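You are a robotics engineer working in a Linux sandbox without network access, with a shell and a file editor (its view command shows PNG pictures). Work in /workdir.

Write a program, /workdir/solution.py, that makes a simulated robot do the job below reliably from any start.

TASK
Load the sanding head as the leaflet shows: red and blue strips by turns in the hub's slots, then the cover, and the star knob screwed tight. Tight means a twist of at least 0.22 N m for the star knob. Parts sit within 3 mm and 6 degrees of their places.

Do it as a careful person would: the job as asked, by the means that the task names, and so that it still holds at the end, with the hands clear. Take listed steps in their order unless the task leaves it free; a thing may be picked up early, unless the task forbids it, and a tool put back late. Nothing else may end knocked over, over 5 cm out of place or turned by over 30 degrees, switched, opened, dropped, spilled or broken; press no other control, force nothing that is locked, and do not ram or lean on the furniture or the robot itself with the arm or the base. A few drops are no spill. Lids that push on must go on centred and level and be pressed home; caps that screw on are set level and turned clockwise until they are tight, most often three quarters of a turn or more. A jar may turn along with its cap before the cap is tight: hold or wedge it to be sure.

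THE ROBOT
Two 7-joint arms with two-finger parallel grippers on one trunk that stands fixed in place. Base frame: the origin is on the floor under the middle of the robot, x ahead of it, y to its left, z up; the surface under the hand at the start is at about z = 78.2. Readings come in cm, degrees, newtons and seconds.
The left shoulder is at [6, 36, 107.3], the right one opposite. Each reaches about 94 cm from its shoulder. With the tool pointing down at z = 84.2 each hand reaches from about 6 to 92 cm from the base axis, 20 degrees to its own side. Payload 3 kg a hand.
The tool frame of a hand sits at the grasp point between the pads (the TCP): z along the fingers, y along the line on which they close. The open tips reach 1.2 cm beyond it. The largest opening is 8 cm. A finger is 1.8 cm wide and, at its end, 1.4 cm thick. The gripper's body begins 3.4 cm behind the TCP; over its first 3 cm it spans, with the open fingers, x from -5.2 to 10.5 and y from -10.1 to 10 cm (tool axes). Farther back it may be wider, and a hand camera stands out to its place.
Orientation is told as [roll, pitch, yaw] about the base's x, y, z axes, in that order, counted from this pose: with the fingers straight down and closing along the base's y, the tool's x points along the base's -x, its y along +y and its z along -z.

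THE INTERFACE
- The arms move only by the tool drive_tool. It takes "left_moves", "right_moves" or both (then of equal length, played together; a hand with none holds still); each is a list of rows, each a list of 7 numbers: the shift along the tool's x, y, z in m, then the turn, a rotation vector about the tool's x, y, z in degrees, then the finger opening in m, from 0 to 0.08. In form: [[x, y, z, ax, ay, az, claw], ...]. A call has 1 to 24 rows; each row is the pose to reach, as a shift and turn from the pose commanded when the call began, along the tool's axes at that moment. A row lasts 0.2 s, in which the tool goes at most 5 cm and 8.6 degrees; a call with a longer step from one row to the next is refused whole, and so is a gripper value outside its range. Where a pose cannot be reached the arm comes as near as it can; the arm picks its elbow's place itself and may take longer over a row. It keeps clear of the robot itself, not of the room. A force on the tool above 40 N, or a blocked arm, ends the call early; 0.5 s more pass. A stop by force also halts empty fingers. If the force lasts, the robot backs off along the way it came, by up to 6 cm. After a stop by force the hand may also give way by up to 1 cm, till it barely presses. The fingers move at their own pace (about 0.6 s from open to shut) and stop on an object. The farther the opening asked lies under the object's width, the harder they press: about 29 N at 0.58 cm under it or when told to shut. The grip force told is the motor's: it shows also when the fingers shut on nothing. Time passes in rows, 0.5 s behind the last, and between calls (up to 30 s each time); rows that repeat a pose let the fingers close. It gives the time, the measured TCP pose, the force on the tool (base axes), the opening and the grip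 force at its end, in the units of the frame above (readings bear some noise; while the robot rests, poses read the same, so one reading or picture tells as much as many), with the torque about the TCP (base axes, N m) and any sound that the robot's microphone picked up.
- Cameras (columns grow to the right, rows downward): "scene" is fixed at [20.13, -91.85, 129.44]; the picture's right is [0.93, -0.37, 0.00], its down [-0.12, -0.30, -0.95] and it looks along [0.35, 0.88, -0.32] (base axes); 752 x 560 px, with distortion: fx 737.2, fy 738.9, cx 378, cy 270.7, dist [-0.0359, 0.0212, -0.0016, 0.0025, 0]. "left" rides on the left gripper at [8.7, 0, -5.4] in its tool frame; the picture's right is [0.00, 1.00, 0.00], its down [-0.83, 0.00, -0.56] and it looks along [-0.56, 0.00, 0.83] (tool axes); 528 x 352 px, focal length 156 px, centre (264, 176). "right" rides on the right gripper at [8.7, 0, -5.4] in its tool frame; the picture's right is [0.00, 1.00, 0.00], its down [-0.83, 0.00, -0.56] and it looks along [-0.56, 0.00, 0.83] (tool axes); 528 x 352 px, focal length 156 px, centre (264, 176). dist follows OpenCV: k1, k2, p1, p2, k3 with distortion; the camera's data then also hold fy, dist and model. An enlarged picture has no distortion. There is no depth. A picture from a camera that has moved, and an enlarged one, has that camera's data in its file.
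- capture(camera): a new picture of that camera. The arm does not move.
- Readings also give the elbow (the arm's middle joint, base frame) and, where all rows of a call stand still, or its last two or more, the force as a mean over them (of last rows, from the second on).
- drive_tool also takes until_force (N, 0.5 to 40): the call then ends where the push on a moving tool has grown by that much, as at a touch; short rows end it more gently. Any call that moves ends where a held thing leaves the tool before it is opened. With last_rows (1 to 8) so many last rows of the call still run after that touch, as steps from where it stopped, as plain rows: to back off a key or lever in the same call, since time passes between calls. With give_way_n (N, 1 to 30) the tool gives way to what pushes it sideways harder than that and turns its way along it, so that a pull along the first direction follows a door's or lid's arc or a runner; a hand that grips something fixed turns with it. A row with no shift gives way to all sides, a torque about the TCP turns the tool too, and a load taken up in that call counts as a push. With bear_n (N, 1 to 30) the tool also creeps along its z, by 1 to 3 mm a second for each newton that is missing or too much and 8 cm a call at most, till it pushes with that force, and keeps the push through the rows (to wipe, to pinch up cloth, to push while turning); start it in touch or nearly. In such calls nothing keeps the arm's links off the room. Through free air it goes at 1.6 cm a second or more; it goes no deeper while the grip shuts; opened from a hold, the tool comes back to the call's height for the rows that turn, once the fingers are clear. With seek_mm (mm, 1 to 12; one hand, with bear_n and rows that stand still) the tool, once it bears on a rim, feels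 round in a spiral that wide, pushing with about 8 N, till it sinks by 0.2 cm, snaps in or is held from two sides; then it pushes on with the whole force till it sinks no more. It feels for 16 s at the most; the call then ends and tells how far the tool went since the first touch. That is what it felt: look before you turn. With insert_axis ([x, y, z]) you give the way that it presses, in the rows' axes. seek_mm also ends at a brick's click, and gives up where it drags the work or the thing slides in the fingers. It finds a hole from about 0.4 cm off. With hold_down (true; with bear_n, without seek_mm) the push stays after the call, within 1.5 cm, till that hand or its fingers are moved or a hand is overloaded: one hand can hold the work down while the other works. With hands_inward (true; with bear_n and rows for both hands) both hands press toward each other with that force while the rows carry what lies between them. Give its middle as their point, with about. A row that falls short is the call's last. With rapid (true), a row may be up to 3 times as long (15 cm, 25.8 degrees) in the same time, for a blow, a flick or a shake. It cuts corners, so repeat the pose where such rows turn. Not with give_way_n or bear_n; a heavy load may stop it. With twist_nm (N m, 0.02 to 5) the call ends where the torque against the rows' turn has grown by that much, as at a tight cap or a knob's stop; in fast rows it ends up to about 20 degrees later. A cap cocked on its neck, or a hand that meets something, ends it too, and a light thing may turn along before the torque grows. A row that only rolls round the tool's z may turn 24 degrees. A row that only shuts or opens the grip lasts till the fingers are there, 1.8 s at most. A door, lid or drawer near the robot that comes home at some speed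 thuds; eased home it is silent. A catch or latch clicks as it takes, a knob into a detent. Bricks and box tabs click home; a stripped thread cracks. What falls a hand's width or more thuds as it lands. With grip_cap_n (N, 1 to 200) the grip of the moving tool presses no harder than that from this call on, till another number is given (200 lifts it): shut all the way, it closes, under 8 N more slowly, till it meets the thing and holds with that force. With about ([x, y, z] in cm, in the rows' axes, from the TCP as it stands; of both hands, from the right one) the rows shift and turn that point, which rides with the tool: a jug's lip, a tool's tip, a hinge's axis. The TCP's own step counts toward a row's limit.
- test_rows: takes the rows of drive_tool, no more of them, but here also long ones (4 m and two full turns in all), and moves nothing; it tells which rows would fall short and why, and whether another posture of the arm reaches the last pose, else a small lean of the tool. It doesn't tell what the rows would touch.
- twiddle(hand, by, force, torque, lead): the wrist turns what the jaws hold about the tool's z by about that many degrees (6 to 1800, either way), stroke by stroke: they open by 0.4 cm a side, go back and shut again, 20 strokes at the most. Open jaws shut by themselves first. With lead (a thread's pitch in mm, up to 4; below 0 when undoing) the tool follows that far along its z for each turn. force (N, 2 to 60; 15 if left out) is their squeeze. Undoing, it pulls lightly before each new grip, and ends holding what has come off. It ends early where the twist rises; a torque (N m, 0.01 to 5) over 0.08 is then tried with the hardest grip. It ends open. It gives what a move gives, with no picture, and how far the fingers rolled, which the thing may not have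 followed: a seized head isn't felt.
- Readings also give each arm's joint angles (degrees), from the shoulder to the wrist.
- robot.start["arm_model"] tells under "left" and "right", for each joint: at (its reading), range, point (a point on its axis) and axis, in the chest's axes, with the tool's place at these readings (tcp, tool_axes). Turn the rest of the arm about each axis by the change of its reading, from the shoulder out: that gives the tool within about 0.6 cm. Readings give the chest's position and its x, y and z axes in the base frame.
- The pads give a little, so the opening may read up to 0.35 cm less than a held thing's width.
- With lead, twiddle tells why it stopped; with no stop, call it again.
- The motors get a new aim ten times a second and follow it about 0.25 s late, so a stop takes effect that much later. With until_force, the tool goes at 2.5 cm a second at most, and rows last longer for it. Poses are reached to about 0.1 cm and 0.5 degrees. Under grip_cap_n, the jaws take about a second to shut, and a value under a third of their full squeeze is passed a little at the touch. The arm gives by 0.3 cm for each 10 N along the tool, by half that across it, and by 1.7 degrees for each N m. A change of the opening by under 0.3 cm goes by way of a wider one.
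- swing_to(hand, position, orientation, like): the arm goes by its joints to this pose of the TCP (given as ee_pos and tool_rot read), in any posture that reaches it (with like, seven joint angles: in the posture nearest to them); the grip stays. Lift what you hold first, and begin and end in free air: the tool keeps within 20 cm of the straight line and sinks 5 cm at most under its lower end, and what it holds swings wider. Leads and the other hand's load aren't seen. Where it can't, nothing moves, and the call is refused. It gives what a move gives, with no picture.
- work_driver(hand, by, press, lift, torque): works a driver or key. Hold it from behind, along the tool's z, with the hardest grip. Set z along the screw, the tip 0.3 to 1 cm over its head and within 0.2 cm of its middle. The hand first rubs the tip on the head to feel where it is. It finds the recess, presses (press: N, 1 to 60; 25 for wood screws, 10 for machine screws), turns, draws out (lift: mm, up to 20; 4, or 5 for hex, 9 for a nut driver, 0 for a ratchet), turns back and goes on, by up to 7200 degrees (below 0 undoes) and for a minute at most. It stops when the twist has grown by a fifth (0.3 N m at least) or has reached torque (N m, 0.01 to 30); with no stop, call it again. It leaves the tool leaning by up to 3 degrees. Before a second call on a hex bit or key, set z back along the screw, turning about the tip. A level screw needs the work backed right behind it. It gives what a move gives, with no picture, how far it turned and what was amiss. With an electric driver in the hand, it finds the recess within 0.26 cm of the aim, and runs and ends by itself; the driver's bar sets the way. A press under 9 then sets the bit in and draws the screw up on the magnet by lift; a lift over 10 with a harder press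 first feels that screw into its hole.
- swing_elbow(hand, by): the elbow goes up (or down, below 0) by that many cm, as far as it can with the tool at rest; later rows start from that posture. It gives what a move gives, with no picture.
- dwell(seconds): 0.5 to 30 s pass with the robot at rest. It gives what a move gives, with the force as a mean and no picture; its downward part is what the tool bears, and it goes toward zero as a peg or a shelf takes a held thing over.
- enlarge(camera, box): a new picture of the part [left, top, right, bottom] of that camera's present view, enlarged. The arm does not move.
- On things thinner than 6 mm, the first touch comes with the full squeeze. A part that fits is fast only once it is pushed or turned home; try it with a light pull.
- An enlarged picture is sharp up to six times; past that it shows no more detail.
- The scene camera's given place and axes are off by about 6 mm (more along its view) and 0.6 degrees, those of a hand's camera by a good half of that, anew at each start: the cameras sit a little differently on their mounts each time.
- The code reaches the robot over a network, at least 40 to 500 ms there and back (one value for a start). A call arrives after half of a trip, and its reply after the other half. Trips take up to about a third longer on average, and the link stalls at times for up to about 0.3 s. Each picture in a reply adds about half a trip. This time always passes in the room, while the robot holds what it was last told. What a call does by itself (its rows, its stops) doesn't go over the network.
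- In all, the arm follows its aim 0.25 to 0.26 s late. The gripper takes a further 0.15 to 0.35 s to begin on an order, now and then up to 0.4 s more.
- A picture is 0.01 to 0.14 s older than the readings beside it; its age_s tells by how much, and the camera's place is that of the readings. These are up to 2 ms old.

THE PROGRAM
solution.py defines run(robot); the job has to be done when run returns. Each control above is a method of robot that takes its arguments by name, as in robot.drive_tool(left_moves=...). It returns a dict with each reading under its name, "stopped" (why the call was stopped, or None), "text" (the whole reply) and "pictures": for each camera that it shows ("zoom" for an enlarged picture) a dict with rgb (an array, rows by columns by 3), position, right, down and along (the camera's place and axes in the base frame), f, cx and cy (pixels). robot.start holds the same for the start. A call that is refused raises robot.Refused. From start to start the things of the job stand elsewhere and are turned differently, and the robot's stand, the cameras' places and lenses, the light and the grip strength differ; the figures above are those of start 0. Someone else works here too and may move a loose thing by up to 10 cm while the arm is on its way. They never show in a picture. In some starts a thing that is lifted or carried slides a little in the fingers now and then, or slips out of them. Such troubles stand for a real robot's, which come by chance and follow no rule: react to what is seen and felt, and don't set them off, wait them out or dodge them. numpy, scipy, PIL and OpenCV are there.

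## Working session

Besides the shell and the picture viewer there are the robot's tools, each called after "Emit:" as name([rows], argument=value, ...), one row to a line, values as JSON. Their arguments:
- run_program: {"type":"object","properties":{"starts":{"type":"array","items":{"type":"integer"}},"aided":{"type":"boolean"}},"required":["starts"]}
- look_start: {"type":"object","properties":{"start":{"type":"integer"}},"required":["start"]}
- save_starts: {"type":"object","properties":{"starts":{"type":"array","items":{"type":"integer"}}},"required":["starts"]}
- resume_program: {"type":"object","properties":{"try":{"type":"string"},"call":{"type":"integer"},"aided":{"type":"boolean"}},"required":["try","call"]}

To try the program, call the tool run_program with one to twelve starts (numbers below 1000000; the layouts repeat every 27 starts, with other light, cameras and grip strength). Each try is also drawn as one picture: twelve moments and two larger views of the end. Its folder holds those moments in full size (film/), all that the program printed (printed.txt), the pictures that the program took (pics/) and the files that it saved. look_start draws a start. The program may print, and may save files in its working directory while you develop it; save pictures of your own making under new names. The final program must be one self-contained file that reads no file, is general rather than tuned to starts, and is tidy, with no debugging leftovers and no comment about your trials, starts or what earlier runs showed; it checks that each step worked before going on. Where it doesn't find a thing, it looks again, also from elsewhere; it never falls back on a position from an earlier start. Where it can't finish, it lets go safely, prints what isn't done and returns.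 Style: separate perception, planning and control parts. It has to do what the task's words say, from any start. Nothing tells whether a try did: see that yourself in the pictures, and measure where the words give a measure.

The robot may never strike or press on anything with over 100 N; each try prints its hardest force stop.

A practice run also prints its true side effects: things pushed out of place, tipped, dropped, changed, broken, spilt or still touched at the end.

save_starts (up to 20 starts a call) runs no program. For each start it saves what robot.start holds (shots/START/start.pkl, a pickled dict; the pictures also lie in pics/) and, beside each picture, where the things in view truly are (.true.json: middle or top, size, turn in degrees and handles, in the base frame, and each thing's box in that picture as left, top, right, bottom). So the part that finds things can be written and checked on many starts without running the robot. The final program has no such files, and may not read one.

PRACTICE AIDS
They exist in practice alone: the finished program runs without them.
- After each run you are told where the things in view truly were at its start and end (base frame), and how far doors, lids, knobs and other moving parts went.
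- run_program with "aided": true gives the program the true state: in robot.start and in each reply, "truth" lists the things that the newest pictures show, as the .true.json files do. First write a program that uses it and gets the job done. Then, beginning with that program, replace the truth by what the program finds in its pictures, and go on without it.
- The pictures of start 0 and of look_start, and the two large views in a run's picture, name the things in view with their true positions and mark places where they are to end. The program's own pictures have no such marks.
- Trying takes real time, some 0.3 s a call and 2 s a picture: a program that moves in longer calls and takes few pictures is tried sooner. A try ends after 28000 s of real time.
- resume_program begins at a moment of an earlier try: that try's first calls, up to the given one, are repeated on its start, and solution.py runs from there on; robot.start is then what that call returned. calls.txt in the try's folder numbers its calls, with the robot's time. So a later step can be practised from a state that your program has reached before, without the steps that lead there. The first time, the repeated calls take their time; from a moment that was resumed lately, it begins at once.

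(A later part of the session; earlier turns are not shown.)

```bash
cd /workdir && head -c 29000 src/c_planning.py
```

```text
# =============================================================================
# Planning: what is known of the bench, and which hand moves which part how
# =============================================================================

# ---- What the arms reach -----------------------------------------------------

SIDES = ("left", "right")
SIGN = {"left": 1, "right": -1}
SHOULDERS = {side: np.array([6.0, 36.0 * SIGN[side], 107.3]) for side in SIDES}
UPPER_ARM, FOREARM, WRIST_OFFSET, HAND_LENGTH = 32.66, 39.28, 8.8, 20.7
FOREARM_CRANK = math.radians(12.1)
ROLL_MIDDLE, ROLL_LIMIT = 45.0, 150.0
CROSSING_LIMIT = 21.0        # how far a hand may go over to the side where the other one is parked
DOWN = turn(Y, 180)          # the tool with its fingers down and its camera toward the robot

Posture = namedtuple("Posture", "wrist outward spare bend")


def posture(side, positions, axes):
    """How the arm stands, elbow up, with the TCP at these positions and the fingers along these axes."""
    forearm = flange = positions - HAND_LENGTH * axes - SHOULDERS[side]
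    for _ in range(3):
        outward = unit(forearm - dot(forearm, axes)[..., None] * axes)
        outward *= np.sign(dot(outward, flange))[..., None]
        wrist = flange - WRIST_OFFSET * outward
        span = norm(wrist, axis=-1)
        cosine = np.clip((FOREARM ** 2 + span ** 2 - UPPER_ARM ** 2) / (2 * FOREARM * span), -1, 1)
        dip = (np.arccos(cosine) - np.arcsin(wrist[..., 2] / span) + FOREARM_CRANK)[..., None]
        forearm = unit(wrist * (1, 1, 0)) * np.cos(dip) - Z * np.sin(dip)
    bend = np.degrees(np.arctan2(dot(forearm, outward), dot(forearm, axes)))
    return Posture(wrist + SHOULDERS[side], outward, UPPER_ARM + FOREARM - span, bend)


def posture_at(side, tools):
    return posture(side, tools[..., :3, 3], tools[..., :3, 2])


def roll_of(side, tools):
    """How far the last joint is turned from the middle of its range; clockwise from above is positive."""
    outward = posture_at(side, tools).outward
    angle = np.degrees(np.arctan2(dot(outward, tools[..., :3, 1]), -dot(outward, tools[..., :3, 0])))
    return wrapped(angle - ROLL_MIDDLE * SIGN[side])


def within_reach(side, position, axis, roll):
    """The tool at a position with this roll, its fingers leaning outward from `axis` if the reach needs that."""
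    outward = unit((position - SHOULDERS[side]) * (1, 1, 0))
    axes = unit(axis + np.linspace(0, 0.9, 91)[:, None] * outward)
    postures = posture(side, position, axes)
    least = np.argmax(postures.spare >= min(1.0, postures.spare.max()))
    x, z = -postures.outward[least], axes[least]
    return frame(position, np.column_stack([x, np.cross(z, x), z])) @ turn(Z, roll + ROLL_MIDDLE * SIGN[side])


def eased(side, tool):
    """The tool pose, leaning outward if the reach needs that."""
    if posture_at(side, tool).spare > 0.1:
        return tool
    return within_reach(side, tool[:3, 3], tool[:3, 2], roll_of(side, tool))


def nearer_side(position):
    return min(SIDES, key=lambda side: norm(position - SHOULDERS[side]))


def reachable(position):
    return norm(position - SHOULDERS[nearer_side(position)]) < UPPER_ARM + FOREARM + HAND_LENGTH + 1


# ---- What is in the way ------------------------------------------------------

FINGER_SKIN, HAND_SKIN = FINGER.skin(0.3), HAND.skin(1.0)
WRIST_SKIN = np.array([-6.5 * tip[:3, 2] for tip in directions(12, 90)])
PART_SKINS = {look: shape.skin(1.0) for look, shape in SHAPES.items()}


def finger_points(tool, opening):
    return np.concatenate([apply(tool @ pose, FINGER_SKIN) for pose in finger_poses(opening)])


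def body_points(tool, wrist):
    return np.concatenate([apply(tool, HAND_SKIN), wrist + WRIST_SKIN])


def backed_off(tool, distance):
    """The tool drawn back from a part: as nearly upward as the part between the pads allows."""
    closing = tool[:3, 1]
    return frame(distance * unit(Z - closing[2] * closing)) @ tool


class Obstacles:
    """A relief with three margins: for fingers at work, for the hand at work, and for travel.

    `failures` are tool poses at which something went wrong before.
    """

    def __init__(self, relief, failures=()):
        self.tight, self.near, self.wide = (relief.widened(margin) for margin in (0.2, 0.6, 1.6))
        self.failures = failures

    def lift_to_travel(self, side, tool, opening, load=None):
        """How far the hand and its load have to rise to be well clear."""
        points = [finger_points(tool, opening), body_points(tool, posture_at(side, tool).wrist)]
        if load:
            points.append(apply(tool @ load.pose, PART_SKINS[load.look]))
        return max(0.0, self.wide.overlap(np.concatenate(points)) + 1.0)


def route(side, start, goal, opening, load, obstacles):
    """Tool poses that lead up, across and down to the goal, with the last joint within its range."""
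    ends = np.array([np.r_[pose[:2, 3], pose[:3, 2], roll_of(side, pose)] for pose in (start, goal)])
    count = 2 + int(max(norm(ends[1, :2] - ends[0, :2]) / 3, abs(ends[1, 5] - ends[0, 5]) / 6))
    level = max(start[2, 3], goal[2, 3])
    for _ in range(4):
        across = [within_reach(side, np.r_[step[:2], level], unit(step[2:5]), step[5])
                  for step in np.linspace(*ends, count)]
        lift = max(obstacles.lift_to_travel(side, pose, opening, load) for pose in across)
        if lift < 0.1:
            break
        level += lift
    climbs, sinks = (int(level > pose[2, 3] + 1.5) for pose in (start, goal))      # a repeated pose keeps a corner sharp
    return across[:1] * climbs + across + across[-1:] * sinks + [goal]


def parking_pose(side, tool=DOWN):
    """Out of the other arm's way, with a roll not far from that of this tool pose."""
    position = np.array([42, 50 * SIGN[side], BENCH_Z + 26])
    return within_reach(side, position, -Z, np.clip(roll_of(side, tool), -60, 60))


def viewpoints(side, target, obstacles):
    """Three tool poses from which the hand's camera sees a point closely, from different sides."""
    poses = []
    for roll, aside in ((-105, 3), (0, -4), (105, 3)):
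        pose = within_reach(side, np.r_[target[:2], max(target[2] + 7, BENCH_Z + 11)], -Z, roll)
        position = apply(pose, aside * Y)
        for _ in range(3):
            pose = within_reach(side, position, -Z, roll)
            position = position + obstacles.lift_to_travel(side, pose, 8.0) * Z
        poses.append(pose)
    return poses


def survey_poses(side, middle):
    """Six tool poses from which the hand's camera sees its half of the bench round a point."""
    near = [(-10, y, 21, 0) for y in (32, 20, 8)]
    far = [(3, y, 23, -15) for y in (8, 20, 32)]
    poses = [frame((middle[0] + x, middle[1] + y * SIGN[side], BENCH_Z + z)) @ turn(Y, pitch) @ DOWN
             for x, y, z, pitch in far + near]
    return [eased(side, pose) for pose in poses]


# ---- What is known of the bench ----------------------------------------------

# `depth` is how far a part sinks into a seat or place, `leeway` how far short of that it may be let go,
# and `button` the point at which it can be pressed home.
Seat = namedtuple("Seat", "look pose depth leeway button")
Place = namedtuple("Place", "poses depth leeway seat", defaults=(0.0, 0.0, None))

SEATS = [Seat(BLUE if slot % 2 else RED, slot_seat(slot), SLOT_DEPTH, 3.0, (0.3, 0, STRIP_HEIGHT / 2))
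         for slot in range(SLOTS)]
SEATS += [Seat(METAL, COVER_SEAT, STUD_HEIGHT, 0.0, (2.9, 0, -0.4)),
          Seat(BLACK, KNOB_SEAT, STUD_HEIGHT - COVER_HEIGHT, 0.7, None)]
COVER, KNOB = SLOTS, SLOTS + 1


def spins(step):
    return np.array([turn(Z, angle) for angle in range(0, 360, step)])


STRIP_FLIPS = np.array([np.eye(4), turn(X, 180)])
SYMMETRIES = {RED: STRIP_FLIPS, BLUE: STRIP_FLIPS, METAL: spins(15), BLACK: spins(60)}

# How a part can be left on the bench: attitude, step of the headings worth trying, and leeway.
STRIP_RESTS = [(turn(X, 90), 45, 1.2), (np.eye(4), 90, 0.0), (turn(Y, 90), 90, 0.0), (turn(Y, -90), 90, 0.0)]
RESTS = {RED: STRIP_RESTS, BLUE: STRIP_RESTS, METAL: [(np.eye(4), 360, 1.2), (turn(X, 78), 45, 0.0)],
         BLACK: [(np.eye(4), 360, 0.0), (turn(X, 59), 45, 0.3), (turn(X, 90), 45, 0.0)]}


def in_pocket(thing):
    return thing.look in (RED, BLUE) and abs(thing.pose[2, 2]) > 0.97 and abs(thing.position[2] - POCKET_Z) < 0.4


class Bench:
    """The hub, the boards, the loose and the fitted parts, and the heights of all else."""

    def __init__(self):
        self.hub = None
        self.boards, self.loose, self.pockets, self.failures = [], [], [], []
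        self.fitted = {}             # seat number: its part's pose in the hub's frame
        self.clutter = Relief()

    def fitted_part(self, seat):
        return part(SEATS[seat].look, self.hub.pose @ self.fitted[seat])

    def proud(self, seat):
        """How far above home a fitted part stands."""
        return self.fitted[seat][2, 3] - SEATS[seat].pose[2, 3]

    def things(self, but=None):
        """All known things, save the one that stands where `but` does."""
        things = [self.hub] + self.boards + self.loose + [self.fitted_part(seat) for seat in self.fitted]
        return [thing for thing in things
                if thing and not (but and thing.shape is but.shape and norm(thing.position - but.position) < 0.1)]

    def obstacles(self, but=None):
        return Obstacles(self.clutter.widened(0.6).including(self.things(but)), self.failures)

    def overhung(self, thing):
        """Whether a part lies under a fitted one, so that it cannot be lifted straight up."""
        points = apply(thing.pose, PART_SKINS[thing.look])
        roof = Relief().including(map(self.fitted_part, self.fitted))
        return bool((roof.height(points[points[:, 2] < HUB_TOP_Z - SLOT_DEPTH - 0.2]) > BENCH_Z + 1).any())

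    def open_seats(self, look):
        return [number for number, seat in enumerate(SEATS) if seat.look == look and number not in self.fitted]

    def loose_parts(self, look):
        return [thing for thing in self.loose if thing.look == look]

    def missing(self, look):
        return len(self.open_seats(look)) > len(self.loose_parts(look))

    def add(self, thing):
        """Note a part that was found: as fitted if it stands in an open seat, else as loose."""
        self.clutter = self.clutter.without([thing])
        for number in self.open_seats(thing.look):
            for pose in inv(self.hub.pose) @ thing.pose @ SYMMETRIES[thing.look]:
                offset = inv(SEATS[number].pose) @ pose
                aligned = offset[2, 2] > 0.995 and (number >= SLOTS or offset[0, 0] > 0.98)
                if aligned and norm(offset[:2, 3]) < 0.5 and offset[2, 3] < SEATS[number].depth - 0.25:
                    self.fitted[number] = pose
                    return
        self.loose.append(thing)

    def note_pocket(self, thing):
        if in_pocket(thing) and all(norm(pose[:3, 3] - thing.position) > 2 for pose in self.pockets):
            self.pockets.append(frame((*thing.position[:2], POCKET_Z)) @ turn(Z, heading(thing.pose[:3, 0])))

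    def seat_place(self, number):
        seat = SEATS[number]
        poses = self.hub.pose @ seat.pose @ (STRIP_FLIPS if number < SLOTS else spins(15))
        return Place(poses, seat.depth, seat.leeway, number)

    def stopovers(self, look, obstacles):
        """Free places where a part can be set down, to be taken up by another grasp or the other hand."""
        places = []
        if look in (RED, BLUE):
            places += [Place(pose @ STRIP_FLIPS, POCKET_DEPTH) for pose in self.pockets
                       if all(norm(thing.position - pose[:3, 3]) > (4.2 if in_pocket(thing) else 7.0)
                              for thing in self.loose)]
        spots = lattice([self.hub.position[0] - 20], [0, -8, 8, -16, 16], [BENCH_Z])
        patch = lattice(range(-3, 4), range(-3, 4), [0.1])
        free = [spot for spot in spots if obstacles.wide.overlap(spot + patch) < 0]
        for spot, (attitude, step, leeway) in itertools.product(free[:2], RESTS[look]):
            middle = frame(spot - part(look, attitude).corners[:, 2].min() * Z)
            places += [Place(middle @ spin @ attitude @ SYMMETRIES[look], 0.0, leeway) for spin in spins(step)]
        return places


# ---- How a part can be held --------------------------------------------------

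# The tool's pose is in the part's frame; `grazing` fingers go on down until they touch what the part lies on.
Grasp = namedtuple("Grasp", "tool width opening cost grazing", defaults=(False,))

MAKESHIFT = 7.0              # the cost of grasps that serve only to take up a fallen part


def lowest_tip(attitude):
    """From the TCP to the middle of the fingertips' lowest edge."""
    corners = apply(attitude, lattice(both(0.88), [0], [1.17]))
    return corners[corners[:, 2] < corners[:, 2].min() + 0.01].mean(0)


def strip_grasps():
    for down in (DOWN, turn(Z, 180) @ DOWN):
        by_ends = turn(Z, 90) @ down
        for lean, (x, z, cost) in itertools.product(range(-40, 41, 5), ((0.4, 1.6, 0.0), (1.3, 1.9, 0.7))):
            yield Grasp(frame((x, 0, z)) @ turn(Y, lean) @ down, 0.65, 1.7, cost)
        for lean in range(-60, 61, 5):
            yield Grasp(frame(2.05 * Z) @ turn(X, lean) @ by_ends, 5.15, 6.1, 3.0)
        for bearing, lean in itertools.product(range(-90, 91, 30), range(-45, 46, 15)):
            yield Grasp(turn(Y, bearing) @ frame(2.4 * Z) @ turn(Y, lean) @ down, 0.7, 1.8, MAKESHIFT)
        for face in (-90, 90):
            for z, lean in itertools.product((0, 1.7), [*range(-80, 0, 10), *range(0, 60, 5), 60, 70, 80]):
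                tool = turn(X, -lean * np.sign(face)) @ by_ends
                cost = 5.0 if z and 30 <= lean < 60 else MAKESHIFT
                yield Grasp(frame(z * Z) @ turn(X, face) @ frame(-lowest_tip(tool)) @ tool, 5.15, 6.1, cost, True)
            for x, lean in itertools.product((-1.2, 0.2, 1.6), range(-80, 81, 10)):
                tool = turn(Y, lean) @ down
                yield Grasp(frame(x * X) @ turn(X, face) @ frame(-lowest_tip(tool)) @ tool, 4.85, 5.8, MAKESHIFT, True)


def cover_grasps():
    for lean in range(-35, 36, 5):
        tool = turn(Y, lean) @ DOWN
        yield Grasp(frame((-0.18 - lowest_tip(tool)[2]) * Z) @ tool, 2.75, 4.2, 0.0)
    for lean in range(-180, 180, 6):
        yield Grasp(frame(-0.6 * Z) @ turn(Y, lean) @ frame(0.6 * Z) @ DOWN, 7.3, 8.0, 5.0)


def knob_grasps():
    leans = [*range(-170, -90, 10), *range(-90, 90, 5), *range(90, 181, 10)]
    for lean, (spin, width, cost) in itertools.product(leans, ((0, 3.5, 0.0), (30, 4.0, 1.0))):
        back = 0.2 if abs(lean) <= 90 else 0.8
        yield Grasp(frame(0.7 * Z) @ turn(Z, spin) @ turn(Y, lean) @ frame(back * Z) @ DOWN, width, 5.4, cost)


GRASPS = {RED: list(strip_grasps()), METAL: list(cover_grasps()), BLACK: list(knob_grasps())}
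GRASPS[BLUE] = GRASPS[RED]
SCREWING = Grasp(frame(0.9 * Z) @ DOWN, 3.5, 5.4, 0.0)


def pose_costs(side, tools, openings, rise, leeway, obstacles):
    """How awkward each tool pose is; infinite where the arm does not reach or the hand has no room."""
    low, high = posture_at(side, tools), posture_at(side, raised(tools, rise))
    spare, roll = np.minimum(low.spare, high.spare), np.abs(roll_of(side, tools))
    lean = np.degrees(np.arccos(np.clip(-tools[..., 2, 2], -1, 1)))
    crossing = np.maximum(-SIGN[side] * tools[..., 1, 3], -SIGN[side] * low.wrist[..., 1])
    costs = np.minimum(lean ** 2 / 400, lean / 15) + 3 * np.exp(-spare) + np.exp(-spare / 10) + (roll / 140) ** 8
    costs += np.clip((25 - low.bend) / 10, 0, None)         # a straight wrist makes the roll unsure
    costs[(lean > 70) | (spare < 0.1) | (crossing > CROSSING_LIMIT)] = np.inf
    costs[(roll > ROLL_LIMIT) | (np.maximum(roll, 3 * lean) > 7 * low.bend)] = np.inf
    for failure in obstacles.failures:
        alike = np.abs(tools[..., :3, 1] @ failure[:3, 1]) * (tools[..., :3, 2] @ failure[:3, 2]) > 0.93
        costs += 3.0 * alike * (norm(tools[..., :3, 3] - failure[:3, 3], axis=-1) < 2)
    for index in map(tuple, np.argwhere(np.isfinite(costs))):
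        tool = tools[index]
        fingers, body = finger_points(tool, openings[index[-1]]), body_points(tool, low.wrist[index])
        lift = max(0.0, obstacles.tight.overlap(fingers))
        shifts = [(backed_off(tool, distance) - tool)[:3, 3] for distance in (1, 2.5, 4.5) if abs(tool[2, 1]) > 0.1]
        if lift <= leeway and all(obstacles.near.overlap(body + shift) + 0.4 < lift for shift in [0] + shifts) \
                and all(obstacles.tight.overlap(fingers + shift) < lift for shift in shifts):
            costs[index] += np.clip(obstacles.wide.overlap(body) + 1.0 - lift, 0, 2)
        else:
            costs[index] = np.inf
    return costs


def cheapest(tools, opening, rise, leeway, obstacles, extra):
    """The best hand and tool pose, with `extra` costs for each hand and pose; None if there is none."""
    costs = extra + np.array([pose_costs(side, tools, [opening] * len(tools), rise, leeway, obstacles)
                              for side in SIDES])
    side, index = np.unravel_index(costs.argmin(), costs.shape)
    return (SIDES[side], tools[index]) if np.isfinite(costs.min()) else None


def pressing_pose(bench, seat):
    """The hand and the tool pose with which a shut finger holds a fitted part down at home."""
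    button = bench.hub.pose @ SEATS[seat].pose @ frame(SEATS[seat].button)
    attitudes = np.array([spin @ turn(Y, lean) @ DOWN for spin in spins(15) for lean in range(-30, 31, 10)])
    tools = np.array([button @ frame(-lowest_tip(attitude)) @ attitude @ frame(-0.7 * Y) for attitude in attitudes])
    askew = 3 * np.abs(attitudes[:, 0, 1])
    return cheapest(tools, 0.0, bench.proud(seat) + 1, 0.45, bench.obstacles(but=bench.fitted_part(seat)), askew)


def screwing_pose(bench):
    """The hand and the tool pose that hold the threaded knob along its axis, with room to roll both ways."""
    knob = bench.fitted_part(KNOB)
    upright = frame((*bench.hub.position[:2], knob.position[2])) @ turn(Z, heading(knob.pose[:3, 0]))
    tools = upright @ SYMMETRIES[BLACK] @ SCREWING.tool
    rolls = np.array([np.abs(roll_of(side, tools)) / 60 for side in SIDES])
    return cheapest(tools, SCREWING.opening, 0.0, 0.0, bench.obstacles(but=knob), rolls ** 4)


# ---- Which hand takes which part, how, and where to --------------------------

Move = namedtuple("Move", "side thing start grasp place goal")
Drag = namedtuple("Drag", "side thing tool shift")

HANDLING_COST = 6.0
HOPELESS = 1e4


class Access:
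    """For each hand and grasp: the cheapest of a place's poses, and its cost."""

    def __init__(self, grasps, place, obstacles):
        tools = place.poses[:, None] @ np.array([grasp.tool for grasp in grasps])
        openings = [grasp.opening for grasp in grasps]
        costs = np.array([pose_costs(side, tools, openings, max(place.depth + 3.0, 4.5), place.leeway, obstacles)
                          for side in SIDES])
        self.place, self.costs, self.choice = place, costs.min(1), costs.argmin(1)

    def pose(self, way):
        return self.place.poses[self.choice[way]]


def access_to(bench, thing, grasps):
    access = Access(grasps, Place(thing.pose @ SYMMETRIES[thing.look], POCKET_DEPTH), bench.obstacles(but=thing))
    access.costs[:, [grasp.grazing and abs(thing.pose[2, 1]) < 0.3 for grasp in grasps]] = np.inf
    if bench.overhung(thing):
        access.costs[:] = np.inf
    return access


def useful_grasps(bench, look):
    """The ordinary grasps, and the best makeshift ones for each strip that is out of its pocket."""
    grasps = [grasp for grasp in GRASPS[look] if grasp.cost < MAKESHIFT]
    makeshift = [grasp for grasp in GRASPS[look] if grasp.cost >= MAKESHIFT]
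    for thing in bench.loose_parts(look):
        if makeshift and not in_pocket(thing):
            costs = access_to(bench, thing, makeshift).costs.min(0)
            grasps += [makeshift[k] for k in np.argsort(costs)[:30] if np.isfinite(costs[k])]
    return grasps


def first_moves(bench, look):
    """For each loose part that can be brought to a seat, the first move of its way there; the cheapest first."""
    grasps, things, obstacles = useful_grasps(bench, look), bench.loose_parts(look), bench.obstacles()
    fixed = HANDLING_COST + np.array([grasp.cost for grasp in grasps])
    starts = [access_to(bench, thing, grasps) for thing in things]
    seats = [Access(grasps, bench.seat_place(number), obstacles) for number in bench.open_seats(look)]

    def distances(sources, targets):
        return np.array([[norm((a.place.poses[0] - b.place.poses[0])[:3, 3]) for b in targets] for a in sources])

    def hops(sources, targets):
        costs = [[(a.costs + b.costs + fixed).min() for b in targets] for a in sources]
        return costs + distances(sources, targets) / 30

    def ways(stopovers):
        """Gives each part a seat; a part with no way gets the nearest, which so stays open beside it."""
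        targets = seats + stopovers
        onward = np.where(np.eye(len(targets), len(seats)), 0, np.inf)          # by target and seat
        if stopovers:
            links = hops(stopovers, targets)[:, :, None]
            for _ in range(3):
                onward[len(seats):] = (links + onward).min(1)
        totals = hops(starts, targets)[:, :, None] + onward                     # by part, first target and seat
        pairs = linear_sum_assignment(np.minimum(totals.min(1), HOPELESS + 3 * distances(starts, seats)))
        return [(totals[k, :, seat].min(), k, targets[totals[k, :, seat].argmin()]) for k, seat in zip(*pairs)]

    plans = ways([])
    if max(plans)[0] > 2.5 * HANDLING_COST:
        plans = ways([Access(grasps, place, obstacles) for place in bench.stopovers(look, obstacles)])
    for cost, k, target in sorted(plans):
        if np.isfinite(cost):
            way = np.unravel_index((starts[k].costs + target.costs + fixed).argmin(), target.costs.shape)
            yield Move(SIDES[way[0]], things[k], starts[k].pose(way), grasps[way[1]], target.place, target.pose(way))


def open_shifts(thing, obstacles):
    """Level shifts that bring a part into more open ground, the best first."""
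    crowding = Relief(cv2.GaussianBlur(np.minimum(obstacles.wide.heights, HUB_TOP_Z), (0, 0), 4.5 / Relief.CELL))
    body = apply(thing.pose, 0.8 * PART_SKINS[thing.look])

    def blocked(shift):
        return np.mean(obstacles.tight.height(body + shift) > body[:, 2] + 0.35)

    def worth(shift):
        return crowding.height(thing.position) - crowding.height(thing.position + shift) - 0.04 * shift[0]

    shifts = [np.r_[polar(length, angle), 0] for length in (2.5, 5.0) for angle in range(0, 360, 15)]
    free = [shift for shift in shifts if max(blocked(share * shift) for share in (0.3, 0.6, 1)) < blocked(0) + 0.02]
    return sorted((shift for shift in free if worth(shift) > 0.02), key=worth, reverse=True)


def drag_clear(bench, thing):
    """A way to draw a part that cannot be taken up into the open, with shut fingers pressed on it; or None."""
    obstacles, top = bench.obstacles(but=thing), Relief().including([thing])
    spots = thing.position + lattice((-1.7, 0, 1.7), (-1.7, 0, 1.7), [0])
    tools = [frame(spot - lowest_tip(attitude)) @ attitude for spot in spots[top.height(spots) > BENCH_Z + 0.1]
             for attitude in (spin @ turn(Y, lean) @ DOWN for spin in spins(15) for lean in range(-50, 51, 10))]
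    tools = np.array([raised(tool, top.overlap(finger_points(tool, 0.0))) for tool in tools])
    off_centre = norm(tools[:, :2] @ (0, 0, 1.17, 1) - thing.position[:2], axis=1) / 2

    def costs_at(side, poses):
        return pose_costs(side, poses, np.zeros(len(poses)), 2.0, 0.0, obstacles)

    at_start = {side: costs_at(side, tools) + off_centre for side in SIDES}
    for shift in open_shifts(thing, obstacles):
        options = []
        for side, costs in at_start.items():
            best = np.argsort(costs)[:min(150, np.isfinite(costs).sum())]
            along = sum(costs_at(side, frame(share * shift) @ tools[best]) for share in (0.25, 0.5, 0.75, 1))
            options += [(cost, side, k) for cost, k in zip(costs[best] + along / 4, best) if np.isfinite(cost)]
        if options:
            _, side, k = min(options)
            return Drag(side, thing, tools[k], shift)
    return None


def next_action(bench, look):
    """What to do next for the loose parts of one look, or None. Fallen parts go first, while there is room."""
    moves = list(first_moves(bench, look)) if bench.loose_parts(look) else []
    for thing in bench.loose_parts(look):
        if not in_pocket(thing):
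            action = next((move for move in moves if move.thing is thing), None) or drag_clear(bench, thing)
            if action:
                return action
    return moves[0] if moves else None
```

```bash
cd /workdir && cat src/d_control.py
```

```text
# =============================================================================
# Control: moving, gripping and taking pictures with one arm
# =============================================================================

ROWS_PER_CALL = 24
FULL_OPENING = 8.0
THREAD_LEAD_MM = 1.25


class Setback(Exception):
    """A step did not work out; the job looks again and plans anew."""


def between(start, goal, pace, turn_pace=7.0):
    """Poses along the straight way to the goal, one for each row."""
    step = inv(start) @ goal
    change = np.r_[step[:3, 3], rotation_vector(step)]
    count = max(1, math.ceil(max(norm(change[:3]) / pace, norm(change[3:]) / turn_pace)))
    return [start @ nudge(change * (k + 1) / count) for k in range(count)]


class Arm:
    """One arm with its gripper and camera. Moves count from the measured pose, so errors do not add up."""

    def __init__(self, robot, side):
        self.robot, self.side = robot, side
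        self._read(robot.start)
        self.lens = View(robot.start["pictures"][side])
        self.mount = inv(self.pose) @ self.lens.pose
        self.mount_error = np.eye(4)
        self.opening = min(self.width, FULL_OPENING)
        self.load = None             # the held part, with its pose in the tool's frame

    @property
    def held(self):
        return self.load.at(self.pose @ self.load.pose)

    @property
    def _downward(self):
        return (-self.pose[2, :3]).tolist()

    def _read(self, reply):
        position, angles, self.width, self.moment, self.elbow = (
            reply[f"{self.side}_{name}"] for name in ("ee_pos", "tool_rot", "width", "moment", "elbow"))
        self.pose = frame(position, Rotation.from_euler("xyz", angles, degrees=True).as_matrix()) @ DOWN

    def _call(self, control, **arguments):
        """Use one of the robot's controls; gives its reason if it stopped early."""
        try:
            reply = getattr(self.robot, control)(**arguments)
        except self.robot.Refused as refusal:
            raise Setback(f"a move was refused: {refusal}") from refusal
        self._read(reply)
        if self.load and (self.width < 0.3 or "left the tool" in (reply["stopped"] or "")):
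            lost, self.load = self.load, None
            raise Setback(f"the {NAMES[lost.look]} slipped out of the fingers")
        return reply["stopped"]

    def _play(self, poses, **options):
        """Run through the poses, a row each; gives the robot's reason if it stopped early."""
        for first in range(0, len(poses), ROWS_PER_CALL):
            batch = np.array(poses[first:first + ROWS_PER_CALL])
            rows = [np.r_[step[:3, 3] / 100, rotation_vector(step), self.opening / 100].tolist()
                    for step in inv(self.pose) @ batch]
            stopped = self._call("drive_tool", **{f"{self.side}_moves": rows}, **options)
            if stopped:
                return stopped
            distance, angle = gap(self.pose, batch[-1])
            if not options and (distance > 1.5 or angle > 3):
                raise Setback(f"the {self.side} arm fell short by {distance:.1f} cm and {angle:.0f} degrees")
        return None

    def _through(self, legs):
        poses = [self.pose]
        for goal, pace in legs:
            poses += between(poses[-1], goal, pace)
        return poses[1:] + poses[-1:]

    # ---- Through free air ------------------------------------------------------

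    def glide(self, *goals, pace=3.5):
        stopped = self._play(self._through((goal, pace) for goal in goals))
        if stopped:
            raise Setback(f"the {self.side} arm was stopped: {stopped}")

    def rise(self, height):
        self.glide(raised(self.pose, height), pace=1.2)

    def withdraw(self, distance):
        """Back away from what lies between or under the fingers."""
        self.glide(*(eased(self.side, backed_off(self.pose, share * distance)) for share in (0.5, 1.0)), pace=1.2)

    def travel(self, goal, obstacles, opening=None):
        """Go up, across and down to a pose; empty fingers take the new opening once they are clear."""
        if opening is not None:
            lift = obstacles.lift_to_travel(self.side, self.pose, max(opening, self.width))
            if lift > 0.8:
                self.glide(eased(self.side, raised(self.pose, lift)), pace=1.2)
            self.opening = opening
        self.glide(*route(self.side, self.pose, goal, max(self.opening, self.width), self.load, obstacles))

    def raise_elbow(self):
        self._call("swing_elbow", hand=self.side, by=20)

    def open_to(self, opening):
        self.load, self.opening = None, opening
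        self._play([self.pose])

    # ---- In touch ----------------------------------------------------------------

    def feel(self, legs, force):
        """Move along (pose, pace) legs until the tool meets something; tells whether it did."""
        return self._play(self._through(legs), until_force=force) is not None

    def insert(self, home, depth, short):
        """Lower the held part toward its home, feeling for the hole if need be. Gives the height that is left.

        The hole is `depth` deep, and the hand is to stay `short` above home.
        """
        stages = [(depth - 0.6, 0.15), (short + 0.35, 0.4)] if depth > 1.2 else []
        if short == 0:
            stages.append((-0.35, 0.15))

        def height():
            return self.pose[2, 3] - home[2, 3]

        def lower():
            self.feel([(raised(home, level), pace) for level, pace in stages if level < height()], 7.0)

        self.glide(raised(home, max(depth, short) + 0.35), pace=1.0)
        lower()
        if depth and height() > max(depth - 0.6, 0.8 * depth):
            self._play([self.pose] * 2, bear_n=8, seek_mm=4, insert_axis=self._downward)
            lower()
        return height()

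    def holds_fast(self):
        """Whether the held part withstands a light pull."""
        level = self.pose[2, 3]
        return self.feel([(raised(self.pose, 0.9), 0.1)], 3.0) and self.pose[2, 3] < level + 0.3

    def drag(self, shift):
        """Draw along what the fingertips rest on."""
        self._play(between(self.pose, frame(shift) @ self.pose, 0.22), bear_n=4, insert_axis=self._downward)

    def spin_down(self):
        """Turn what lies between the fingers down its thread; tells whether it then came to bear."""
        return any(self._call("twiddle", hand=self.side, by=900, force=20, torque=0.08, lead=THREAD_LEAD_MM)
                   for _ in range(6))

    def tighten(self, wanted):
        """Turn on in small steps, pressing down so that the work stays put. Gives the twist reached, in N m."""
        self._play([self.pose] * 8, bear_n=20)
        twists = [0.0, 0.0]
        while len(twists) < 32 and min(twists[-2:]) < wanted:
            self._play([self.pose @ turn(Z, angle) for angle in (1, 2, 2)], bear_n=20)
            twists.append(-self.pose[:3, 2] @ self.moment)
        return min(twists[-2:])

    # ---- Pictures ------------------------------------------------------------------

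    def look(self, points=None):
        """A view by the hand's camera: the whole picture, or enlarged so that it just takes in these points."""
        if points is None:
            picture = self.robot.capture(camera=self.side)["pictures"][self.side]
        else:
            self.lens.pose = self.pose @ self.mount @ self.mount_error
            pixels = np.clip(self.lens.project(points), 8, self.lens.size - 8)
            box = np.r_[pixels.min(0) - 8, pixels.max(0) + 8].astype(int).tolist()
            picture = self.robot.enlarge(camera=self.side, box=box)["pictures"]["zoom"]
        self.pose = camera_pose(picture) @ inv(self.mount)
        return View(picture, self.mount_error, gripper_things(self.pose, self.width))
```

```bash
cd /workdir && cat src/e_job.py
```

```text
# =============================================================================
# The job
# =============================================================================

STAGES = ((RED, BLUE), (METAL,), (BLACK,))
HOVER = 4.5                  # the hand looks at a part from this far above its grasp
SEATED = 0.2                 # a part this close above its seat counts as home
TIGHT_NM, AIMED_NM = 0.28, 0.36      # the twist that is taken as tight, and the one that is aimed at


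class DeadEnd(Exception):
    """The job cannot be finished."""


def round_about(point, radius):
    return point + np.column_stack([polar(radius, np.arange(0, 360, 30)), np.zeros(12)])


class Job:
    def __init__(self, robot):
        self.robot = robot
        self.arms = {side: Arm(robot, side) for side in SIDES}
        self.bench = Bench()
        self.busy_side = SIDES[0]
        self.lost_at = {}            # look: where a part of it went missing
        self.false_leads = []        # (look, place) at which a close look found nothing
        self.hub_lost = False
        self.twist = 0.0

    # ---- Arms ----------------------------------------------------------------

    def park(self, arm):
        if gap(arm.pose, parking_pose(arm.side))[0] > 2:
            arm.travel(parking_pose(arm.side, arm.pose), self.bench.obstacles())
            if arm.elbow[2] < SHOULDERS[arm.side][2] + 24:
                arm.raise_elbow()

    def engage(self, side):
        """The arm on this side, with the other one out of its way."""
        self.busy_side = side
        for arm in self.arms.values():
            if arm.side != side:
                self.park(arm)
        return self.arms[side]

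    def sides(self, first=None):
        return sorted(SIDES, key=lambda side: side != (first or self.busy_side))

    # ---- Finding things --------------------------------------------------------

    def close_views(self, side, point, radius):
        arm, obstacles = self.engage(side), self.bench.obstacles()
        poses = viewpoints(side, point, obstacles)
        for pose in poses[::-1] if roll_of(side, arm.pose) > 0 else poses:
            arm.travel(pose, obstacles, FULL_OPENING)
            yield arm.look(round_about(point, radius))

    def wide_views(self, middle, sides):
        views, obstacles = [], self.bench.obstacles()
        for side in sides:
            arm = self.engage(side)
            for pose in survey_poses(side, middle):
                arm.travel(pose, obstacles, FULL_OPENING)
                views.append(arm.look())
        return views

    def calibrate_on_hub(self, side):
        """Measure the hub and the error of this hand's camera together; tells whether the hub is there."""
        middle, sightings = self.bench.hub.position, []
        for view in self.close_views(side, middle, 5.5):
            hub, fit = best_fit(hub_guesses([view], middle[:2] - 3, middle[:2] + 3, 10, 1), [view], [], LEVEL)
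            if fit.outline < 0.6:
                return False
            sightings.append((view, hub))
        self.arms[side].mount_error, self.bench.hub = calibrate(sightings)
        return True

    def find_hub(self):
        views = [View(self.robot.start["pictures"][side]) for side in SIDES]
        for ahead in (None, 60, 72, 50):
            if ahead:
                views = self.wide_views((ahead, 0), self.sides())
            for guess in hub_guesses(views, (40, -40), (90, 40), 5, 2):
                self.bench.hub = guess
                if all(self.calibrate_on_hub(side) for side in self.sides()):
                    return
        raise DeadEnd("the hub was not found")

    def find_hub_again(self):
        bench = self.bench
        last = bench.hub
        views = self.wide_views(last.position, self.sides()[:1])
        guesses = hub_guesses(views, last.position[:2] - 12, last.position[:2] + 12, 5, 2)
        for guess in guesses + [last]:
            bench.hub = last.at(frame(guess.position, last.pose[:3, :3]))
            if self.track_hub(list(self.close_views(self.busy_side, guess.position, 6.5))):
                return
        raise Setback("the hub was not found again")

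    def survey(self):
        """Find the strips, the boards, the cover and the knob, and the heights of all else."""
        bench = self.bench
        views = self.wide_views(bench.hub.position, self.sides())
        bench.loose = standing_strips(views, bench.hub)
        bench.boards = boards_under(bench.loose, bench.hub)
        bench.clutter = relief_from(views).without(bench.things())
        for look in (METAL, BLACK, RED, BLUE):
            self.seek(look, views, bench.hub.position)
        bench.boards = boards_under([thing for thing in bench.loose if in_pocket(thing)], bench.hub)
        bench.clutter = bench.clutter.tidied(bench.things())

    def seek(self, look, views, near):
        """Look closely wherever the wide views hint at a missing part."""
        bench = self.bench
        if not bench.missing(look):
            return
        middle = bench.hub.position[:2]
        heights = BENCH_Z + np.array([0.6, 1.4, 2.4, 3.5, 5.0, 7.0, 9.3])
        leads = likely_places(look, views, bench.things(), bench.clutter, middle - (36, 50), middle + (22, 50), heights)

        def promise(lead):
            score, place = lead
            tried = sum(kind == look and norm((place - other)[:2]) < 4 for kind, other in self.false_leads)
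            return score / (1 + (norm((place - near)[:2]) / 20) ** 2) / (1 + 4 * tried)

        for _, place in sorted((lead for lead in leads if reachable(lead[1])), key=promise, reverse=True)[:3]:
            if bench.missing(look):
                close = list(self.close_views(nearer_side(place), place, 6.0))
                thing, fit = recognise(look, close, bench.things(), place)
                if convincing(fit):
                    bench.add(thing)
                else:
                    self.false_leads.append((look, place))

    def search(self, look, near, shifts=(0,)):
        """Find a missing part by new wide views, taken from so far ahead of the hub."""
        for shift, side in itertools.product(shifts, self.sides(nearer_side(near - self.bench.hub.position * Y))):
            if self.bench.missing(look):
                self.seek(look, self.wide_views(self.bench.hub.position + shift * X, [side]), near)

    # ---- Keeping track -----------------------------------------------------------

    def track_hub(self, views, extra=()):
        """Bring the hub's pose up to date from views of its face, or of the cover on it; tells whether it is there."""
        bench = self.bench
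        mark = bench.fitted_part(COVER) if COVER in bench.fitted else bench.hub
        seen, fit = track(mark, views, bench.things(but=mark) + list(extra), (1, 1, 0.03, 0.1, 0.1, 5), SHOVED)
        self.hub_lost = fit.outline < 0.6
        if not self.hub_lost:
            yaw = heading((seen if mark is bench.hub else bench.hub).pose[:3, 0])
            bench.hub = bench.hub.at(frame((*seen.position[:2], HUB_TOP_Z)) @ turn(Z, yaw))
        return not self.hub_lost

    def track_load(self, arm, view):
        """Bring the held part's pose in the fingers up to date."""
        seen, fit = track(arm.held, [view], self.bench.things(), (0.3, 0.05, 0.3, 0.3, 1.0, 0.3), SLID, arm.pose)
        if convincing(fit):
            arm.load = seen.at(inv(arm.pose) @ seen.pose)

    def check_seat(self, number, views):
        """Note whether a seat holds its part, and how far above home it stands."""
        bench, seat = self.bench, SEATS[number]
        bench.fitted.pop(number, None)
        homes = bench.seat_place(number).poses[:4 if number == KNOB else 1]
        guesses = [part(seat.look, raised(home, height)) for home in homes for height in np.arange(0, seat.depth, 0.6)]
        seen, fit = best_fit(guesses, views, bench.things(), (0.03, 0.03, 0.5, 0.3, 0.3, 10 if number == KNOB else 2))
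        if convincing(fit):
            bench.fitted[number] = inv(bench.hub.pose) @ seen.pose

    def inspect_head(self, seats):
        """Check these seats from three sides."""
        views = list(self.close_views(self.busy_side, self.bench.hub.position, 8.5))
        if not self.track_hub(views):
            raise Setback("the hub is not where it was")
        for number in seats:
            self.check_seat(number, views)

    def inspect_seat(self, arm, number):
        """Check a seat from where the hand is, and from three sides unless that shows all to be well."""
        bench = self.bench
        home = part(SEATS[number].look, bench.hub.pose @ SEATS[number].pose)
        self.check_seat(number, [arm.look(np.concatenate([home.corners, home.corners + 2.5 * Z]))])
        if number not in bench.fitted or bench.proud(number) > SEATED:
            bench.fitted.setdefault(number, SEATS[number].pose)
            self.inspect_head([number])

    # ---- Taking a part up and putting it down --------------------------------------

    def sight(self, arm, thing):
        """The loose part as the hand sees it from above."""
        axes = frame(thing.position) @ turn(Z, heading(arm.pose[:3, 1]))
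        view = arm.look(np.concatenate([thing.corners + shift for shift in round_about(0, 0.7)]))
        seen, fit = track(thing, [view], self.bench.things(), (1, 1, 0.03, 0.3, 2, 15), SHOVED, axes)
        if not convincing(fit):
            raise Setback(f"the {NAMES[thing.look]} is not where it was")
        return seen.at(frame(seen.position, thing.pose[:3, :3])) if thing.look == METAL else seen

    def close_on(self, arm, thing, grasp):
        """From above, bring the fingers round a part and shut them."""
        tool, name = thing.pose @ grasp.tool, NAMES[thing.look]
        stages = (2.8, 0.5), (0.4, 0.45), (-0.55 if grasp.grazing else 0.0, 0.15)
        arm.feel([(backed_off(tool, distance), pace) for distance, pace in stages], 4.0)
        arrived = arm.pose[2, 3] < tool[2, 3] + 0.3
        if arrived:
            arm.open_to(0.0)
        if not arrived or abs(arm.width - grasp.width) > 0.35:
            self.let_go(arm, grasp)
            raise Setback(f"the fingers did not close on the {name}")

    def pick(self, arm, move):
        thing = self.sight(arm, move.thing.at(move.start))
        self.bench.note_pocket(thing)
        self.close_on(arm, thing, move.grasp)
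        in_hand = inv(move.grasp.tool)
        in_hand[[0, 2], 3] = (inv(arm.pose) @ thing.pose)[[0, 2], 3]      # the pads centre and square it
        arm.load = thing.at(in_hand)
        arm.rise(2.4)

    def aim(self, arm, place, goal):
        """Look at the held part and at the hub; gives the part's goal, which moves with the hub if it is a seat."""
        hub = self.bench.hub
        if place.seat is None:
            self.track_load(arm, arm.look(arm.held.corners))
            return goal
        view = arm.look(np.concatenate([arm.held.corners, round_about(hub.position, 3.7)]))
        self.track_load(arm, view)
        if not self.track_hub([view], [arm.held]):
            raise Setback("the hub is not where it was")
        return self.bench.hub.pose @ inv(hub.pose) @ goal

    def put(self, arm, place, goal):
        """Bring the held part into a place, as deep as the fingers allow."""
        obstacles = self.bench.obstacles()
        for _ in range(3):
            above = raised(goal @ inv(arm.load.pose), place.depth + 1.0)
            arm.travel(raised(above, obstacles.lift_to_travel(arm.side, above, arm.width)), obstacles)
            goal = self.aim(arm, place, goal)
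            home = goal @ inv(arm.load.pose)
            short = np.clip(obstacles.tight.overlap(finger_points(home, arm.width + 1.0)), 0, place.leeway)
            height = arm.insert(home, place.depth, short)
            if arm.holds_fast() if place.seat == KNOB else height < max(short + 0.6, place.depth - 1.5):
                return
            arm.glide(raised(home, place.depth + 1.0), pace=0.6)
        raise Setback(f"the {NAMES[arm.load.look]} did not go into its place")

    def let_go(self, arm, grasp):
        arm.open_to(grasp.opening)
        arm.withdraw(HOVER)

    def put_back(self, arm, move):
        """Return a held part to where it was taken from."""
        try:
            self.put(arm, Place(move.start[None], POCKET_DEPTH * in_pocket(move.thing), 0.5), move.start)
        except Setback as setback:
            print(f"Setback: {setback}.")
        if arm.load:
            arm.feel([(raised(arm.pose, BENCH_Z - arm.pose[2, 3]), 0.3)], 3.0)
            self.let_go(arm, move.grasp)

    def transfer(self, move):
        """Take a part to its seat or to a stopover."""
        bench, look, seat = self.bench, move.thing.look, move.place.seat
        arm = self.engage(move.side)
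        try:
            arm.travel(backed_off(move.start @ move.grasp.tool, HOVER), bench.obstacles(), move.grasp.opening)
            bench.loose.remove(move.thing)
            self.pick(arm, move)
            self.put(arm, move.place, move.goal)
        except Setback:
            if arm.load or arm.opening:
                bench.failures.append((move.goal if arm.load else move.start) @ move.grasp.tool)
            if arm.load:
                self.put_back(arm, move)
            raise
        finally:
            self.lost_at[look] = arm.pose[:3, 3]
        if seat is None:
            bench.loose.append(move.thing.at(move.goal))
            self.let_go(arm, move.grasp)
        else:
            bench.fitted[seat] = inv(bench.hub.pose) @ arm.held.pose
            self.let_go(arm, move.grasp)
            self.inspect_seat(arm, seat)

    def drag(self, plan):
        """Draw a fallen part into the open, and see how it then lies."""
        bench, look = self.bench, plan.thing.look
        arm, place = self.engage(plan.side), plan.thing.position + plan.shift
        bench.failures.append(plan.tool)         # should the part stay, the next try takes another way
        arm.travel(raised(plan.tool, 2.0), bench.obstacles(), 0.0)
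        bench.loose.remove(plan.thing)
        self.lost_at[look] = place
        if arm.feel([(raised(plan.tool, -1.0), 0.15)], 2.0) and arm.pose[2, 3] < plan.tool[2, 3] + 0.5:
            arm.drag(plan.shift)
        arm.withdraw(HOVER)
        thing, fit = recognise(look, list(self.close_views(arm.side, place, 6.0)), bench.things(), place)
        if convincing(fit):
            bench.add(thing)

    # ---- Bringing fitted parts home ------------------------------------------------

    def press_home(self, number):
        """Push down a part that sticks above its seat."""
        bench = self.bench
        way = pressing_pose(bench, number)
        if way is None:
            raise DeadEnd(f"no hand can press the {NAMES[SEATS[number].look]} home")
        arm, tool = self.engage(way[0]), way[1]
        bench.failures.append(tool)
        arm.travel(raised(tool, bench.proud(number) + 1.0), bench.obstacles(), 0.0)
        arm.feel([(raised(tool, -0.3), 0.25)], 12.0)
        arm.withdraw(HOVER)
        self.inspect_head([number])

    def screw_tight(self):
        """Run the threaded knob down on the cover and tighten it."""
        bench = self.bench
        way = screwing_pose(bench)
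        if way is None:
            raise DeadEnd("no hand can turn the star knob")
        arm, tool = self.engage(way[0]), way[1]
        bench.failures.append(tool)
        arm.travel(eased(arm.side, raised(tool, 2.5)), bench.obstacles(), SCREWING.opening)
        try:
            if arm.feel([(eased(arm.side, raised(tool, 1.2)), 0.3), (tool, 0.2)], 4.0):
                raise Setback("the fingers met something beside the star knob")
            if arm.spin_down():
                arm.open_to(0.0)
                if arm.width > SCREWING.width - 0.35:
                    self.twist = arm.tighten(AIMED_NM)
        finally:
            self.let_go(arm, SCREWING)
        self.inspect_head([KNOB])

    # ---- All in order ----------------------------------------------------------------

    def is_home(self, number):
        fitted = number in self.bench.fitted and self.bench.proud(number) <= SEATED
        return fitted and (number != KNOB or self.twist >= TIGHT_NM)

    def advance(self, looks):
        """Take the next step with the parts of these looks, the first look first; tells whether there was one."""
        bench = self.bench
        for number in sorted(bench.fitted):
            if SEATS[number].look in looks and not self.is_home(number):
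                self.screw_tight() if number == KNOB else self.press_home(number)
                return True
        for look in looks:
            if look in self.lost_at:
                self.search(look, self.lost_at.pop(look))
            action = next_action(bench, look) if bench.open_seats(look) else None
            if action:
                self.drag(action) if isinstance(action, Drag) else self.transfer(action)
                return True
        return False

    def take_stock(self, looks):
        """Forget where the loose parts of these looks lie, and look for them in the head and all over the bench."""
        bench = self.bench
        self.inspect_head([number for look in looks for number in bench.open_seats(look)])
        for look in looks:
            bench.loose = [thing for thing in bench.loose if thing.look != look]
            self.search(look, bench.hub.position, shifts=(4, -14, -5))

    def complete(self, looks):
        """Bring all parts of these looks home, and look the head over."""
        seats = [number for number, seat in enumerate(SEATS) if seat.look in looks]
        stock_takings = 0
        for _ in range(4 * len(seats) + 15):
            try:
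                if self.hub_lost:
                    self.find_hub_again()
                if all(map(self.is_home, seats)):
                    self.inspect_head(seats)
                    if all(map(self.is_home, seats)):
                        return
                elif not self.advance(looks):
                    if stock_takings == 2:
                        break
                    stock_takings += 1
                    self.take_stock(looks)
            except Setback as setback:
                print(f"Setback: {setback}.")
        raise DeadEnd("no way was found to go on")

    def work(self):
        self.find_hub()
        self.survey()
        for looks in STAGES:
            self.complete(looks)

    def finish(self):
        """Take the hands away, and tell how the job stands."""
        for side in self.sides():
            try:
                self.park(self.arms[side])
            except Setback as setback:
                print(f"Setback: {setback}.")
        undone = [NAMES[seat.look] + (f" in slot {number + 1}" if number < SLOTS else "")
                  for number, seat in enumerate(SEATS) if not self.is_home(number)]
        print("Not done: " + ", ".join(undone) + "." if undone else
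              f"Done: all parts are home, and the star knob is tightened to {self.twist:.2f} N m.")


def run(robot):
    job = Job(robot)
    try:
        job.work()
    except (DeadEnd, Setback, robot.Refused) as reason:
        print(f"Giving up: {reason}.")
    job.finish()
```

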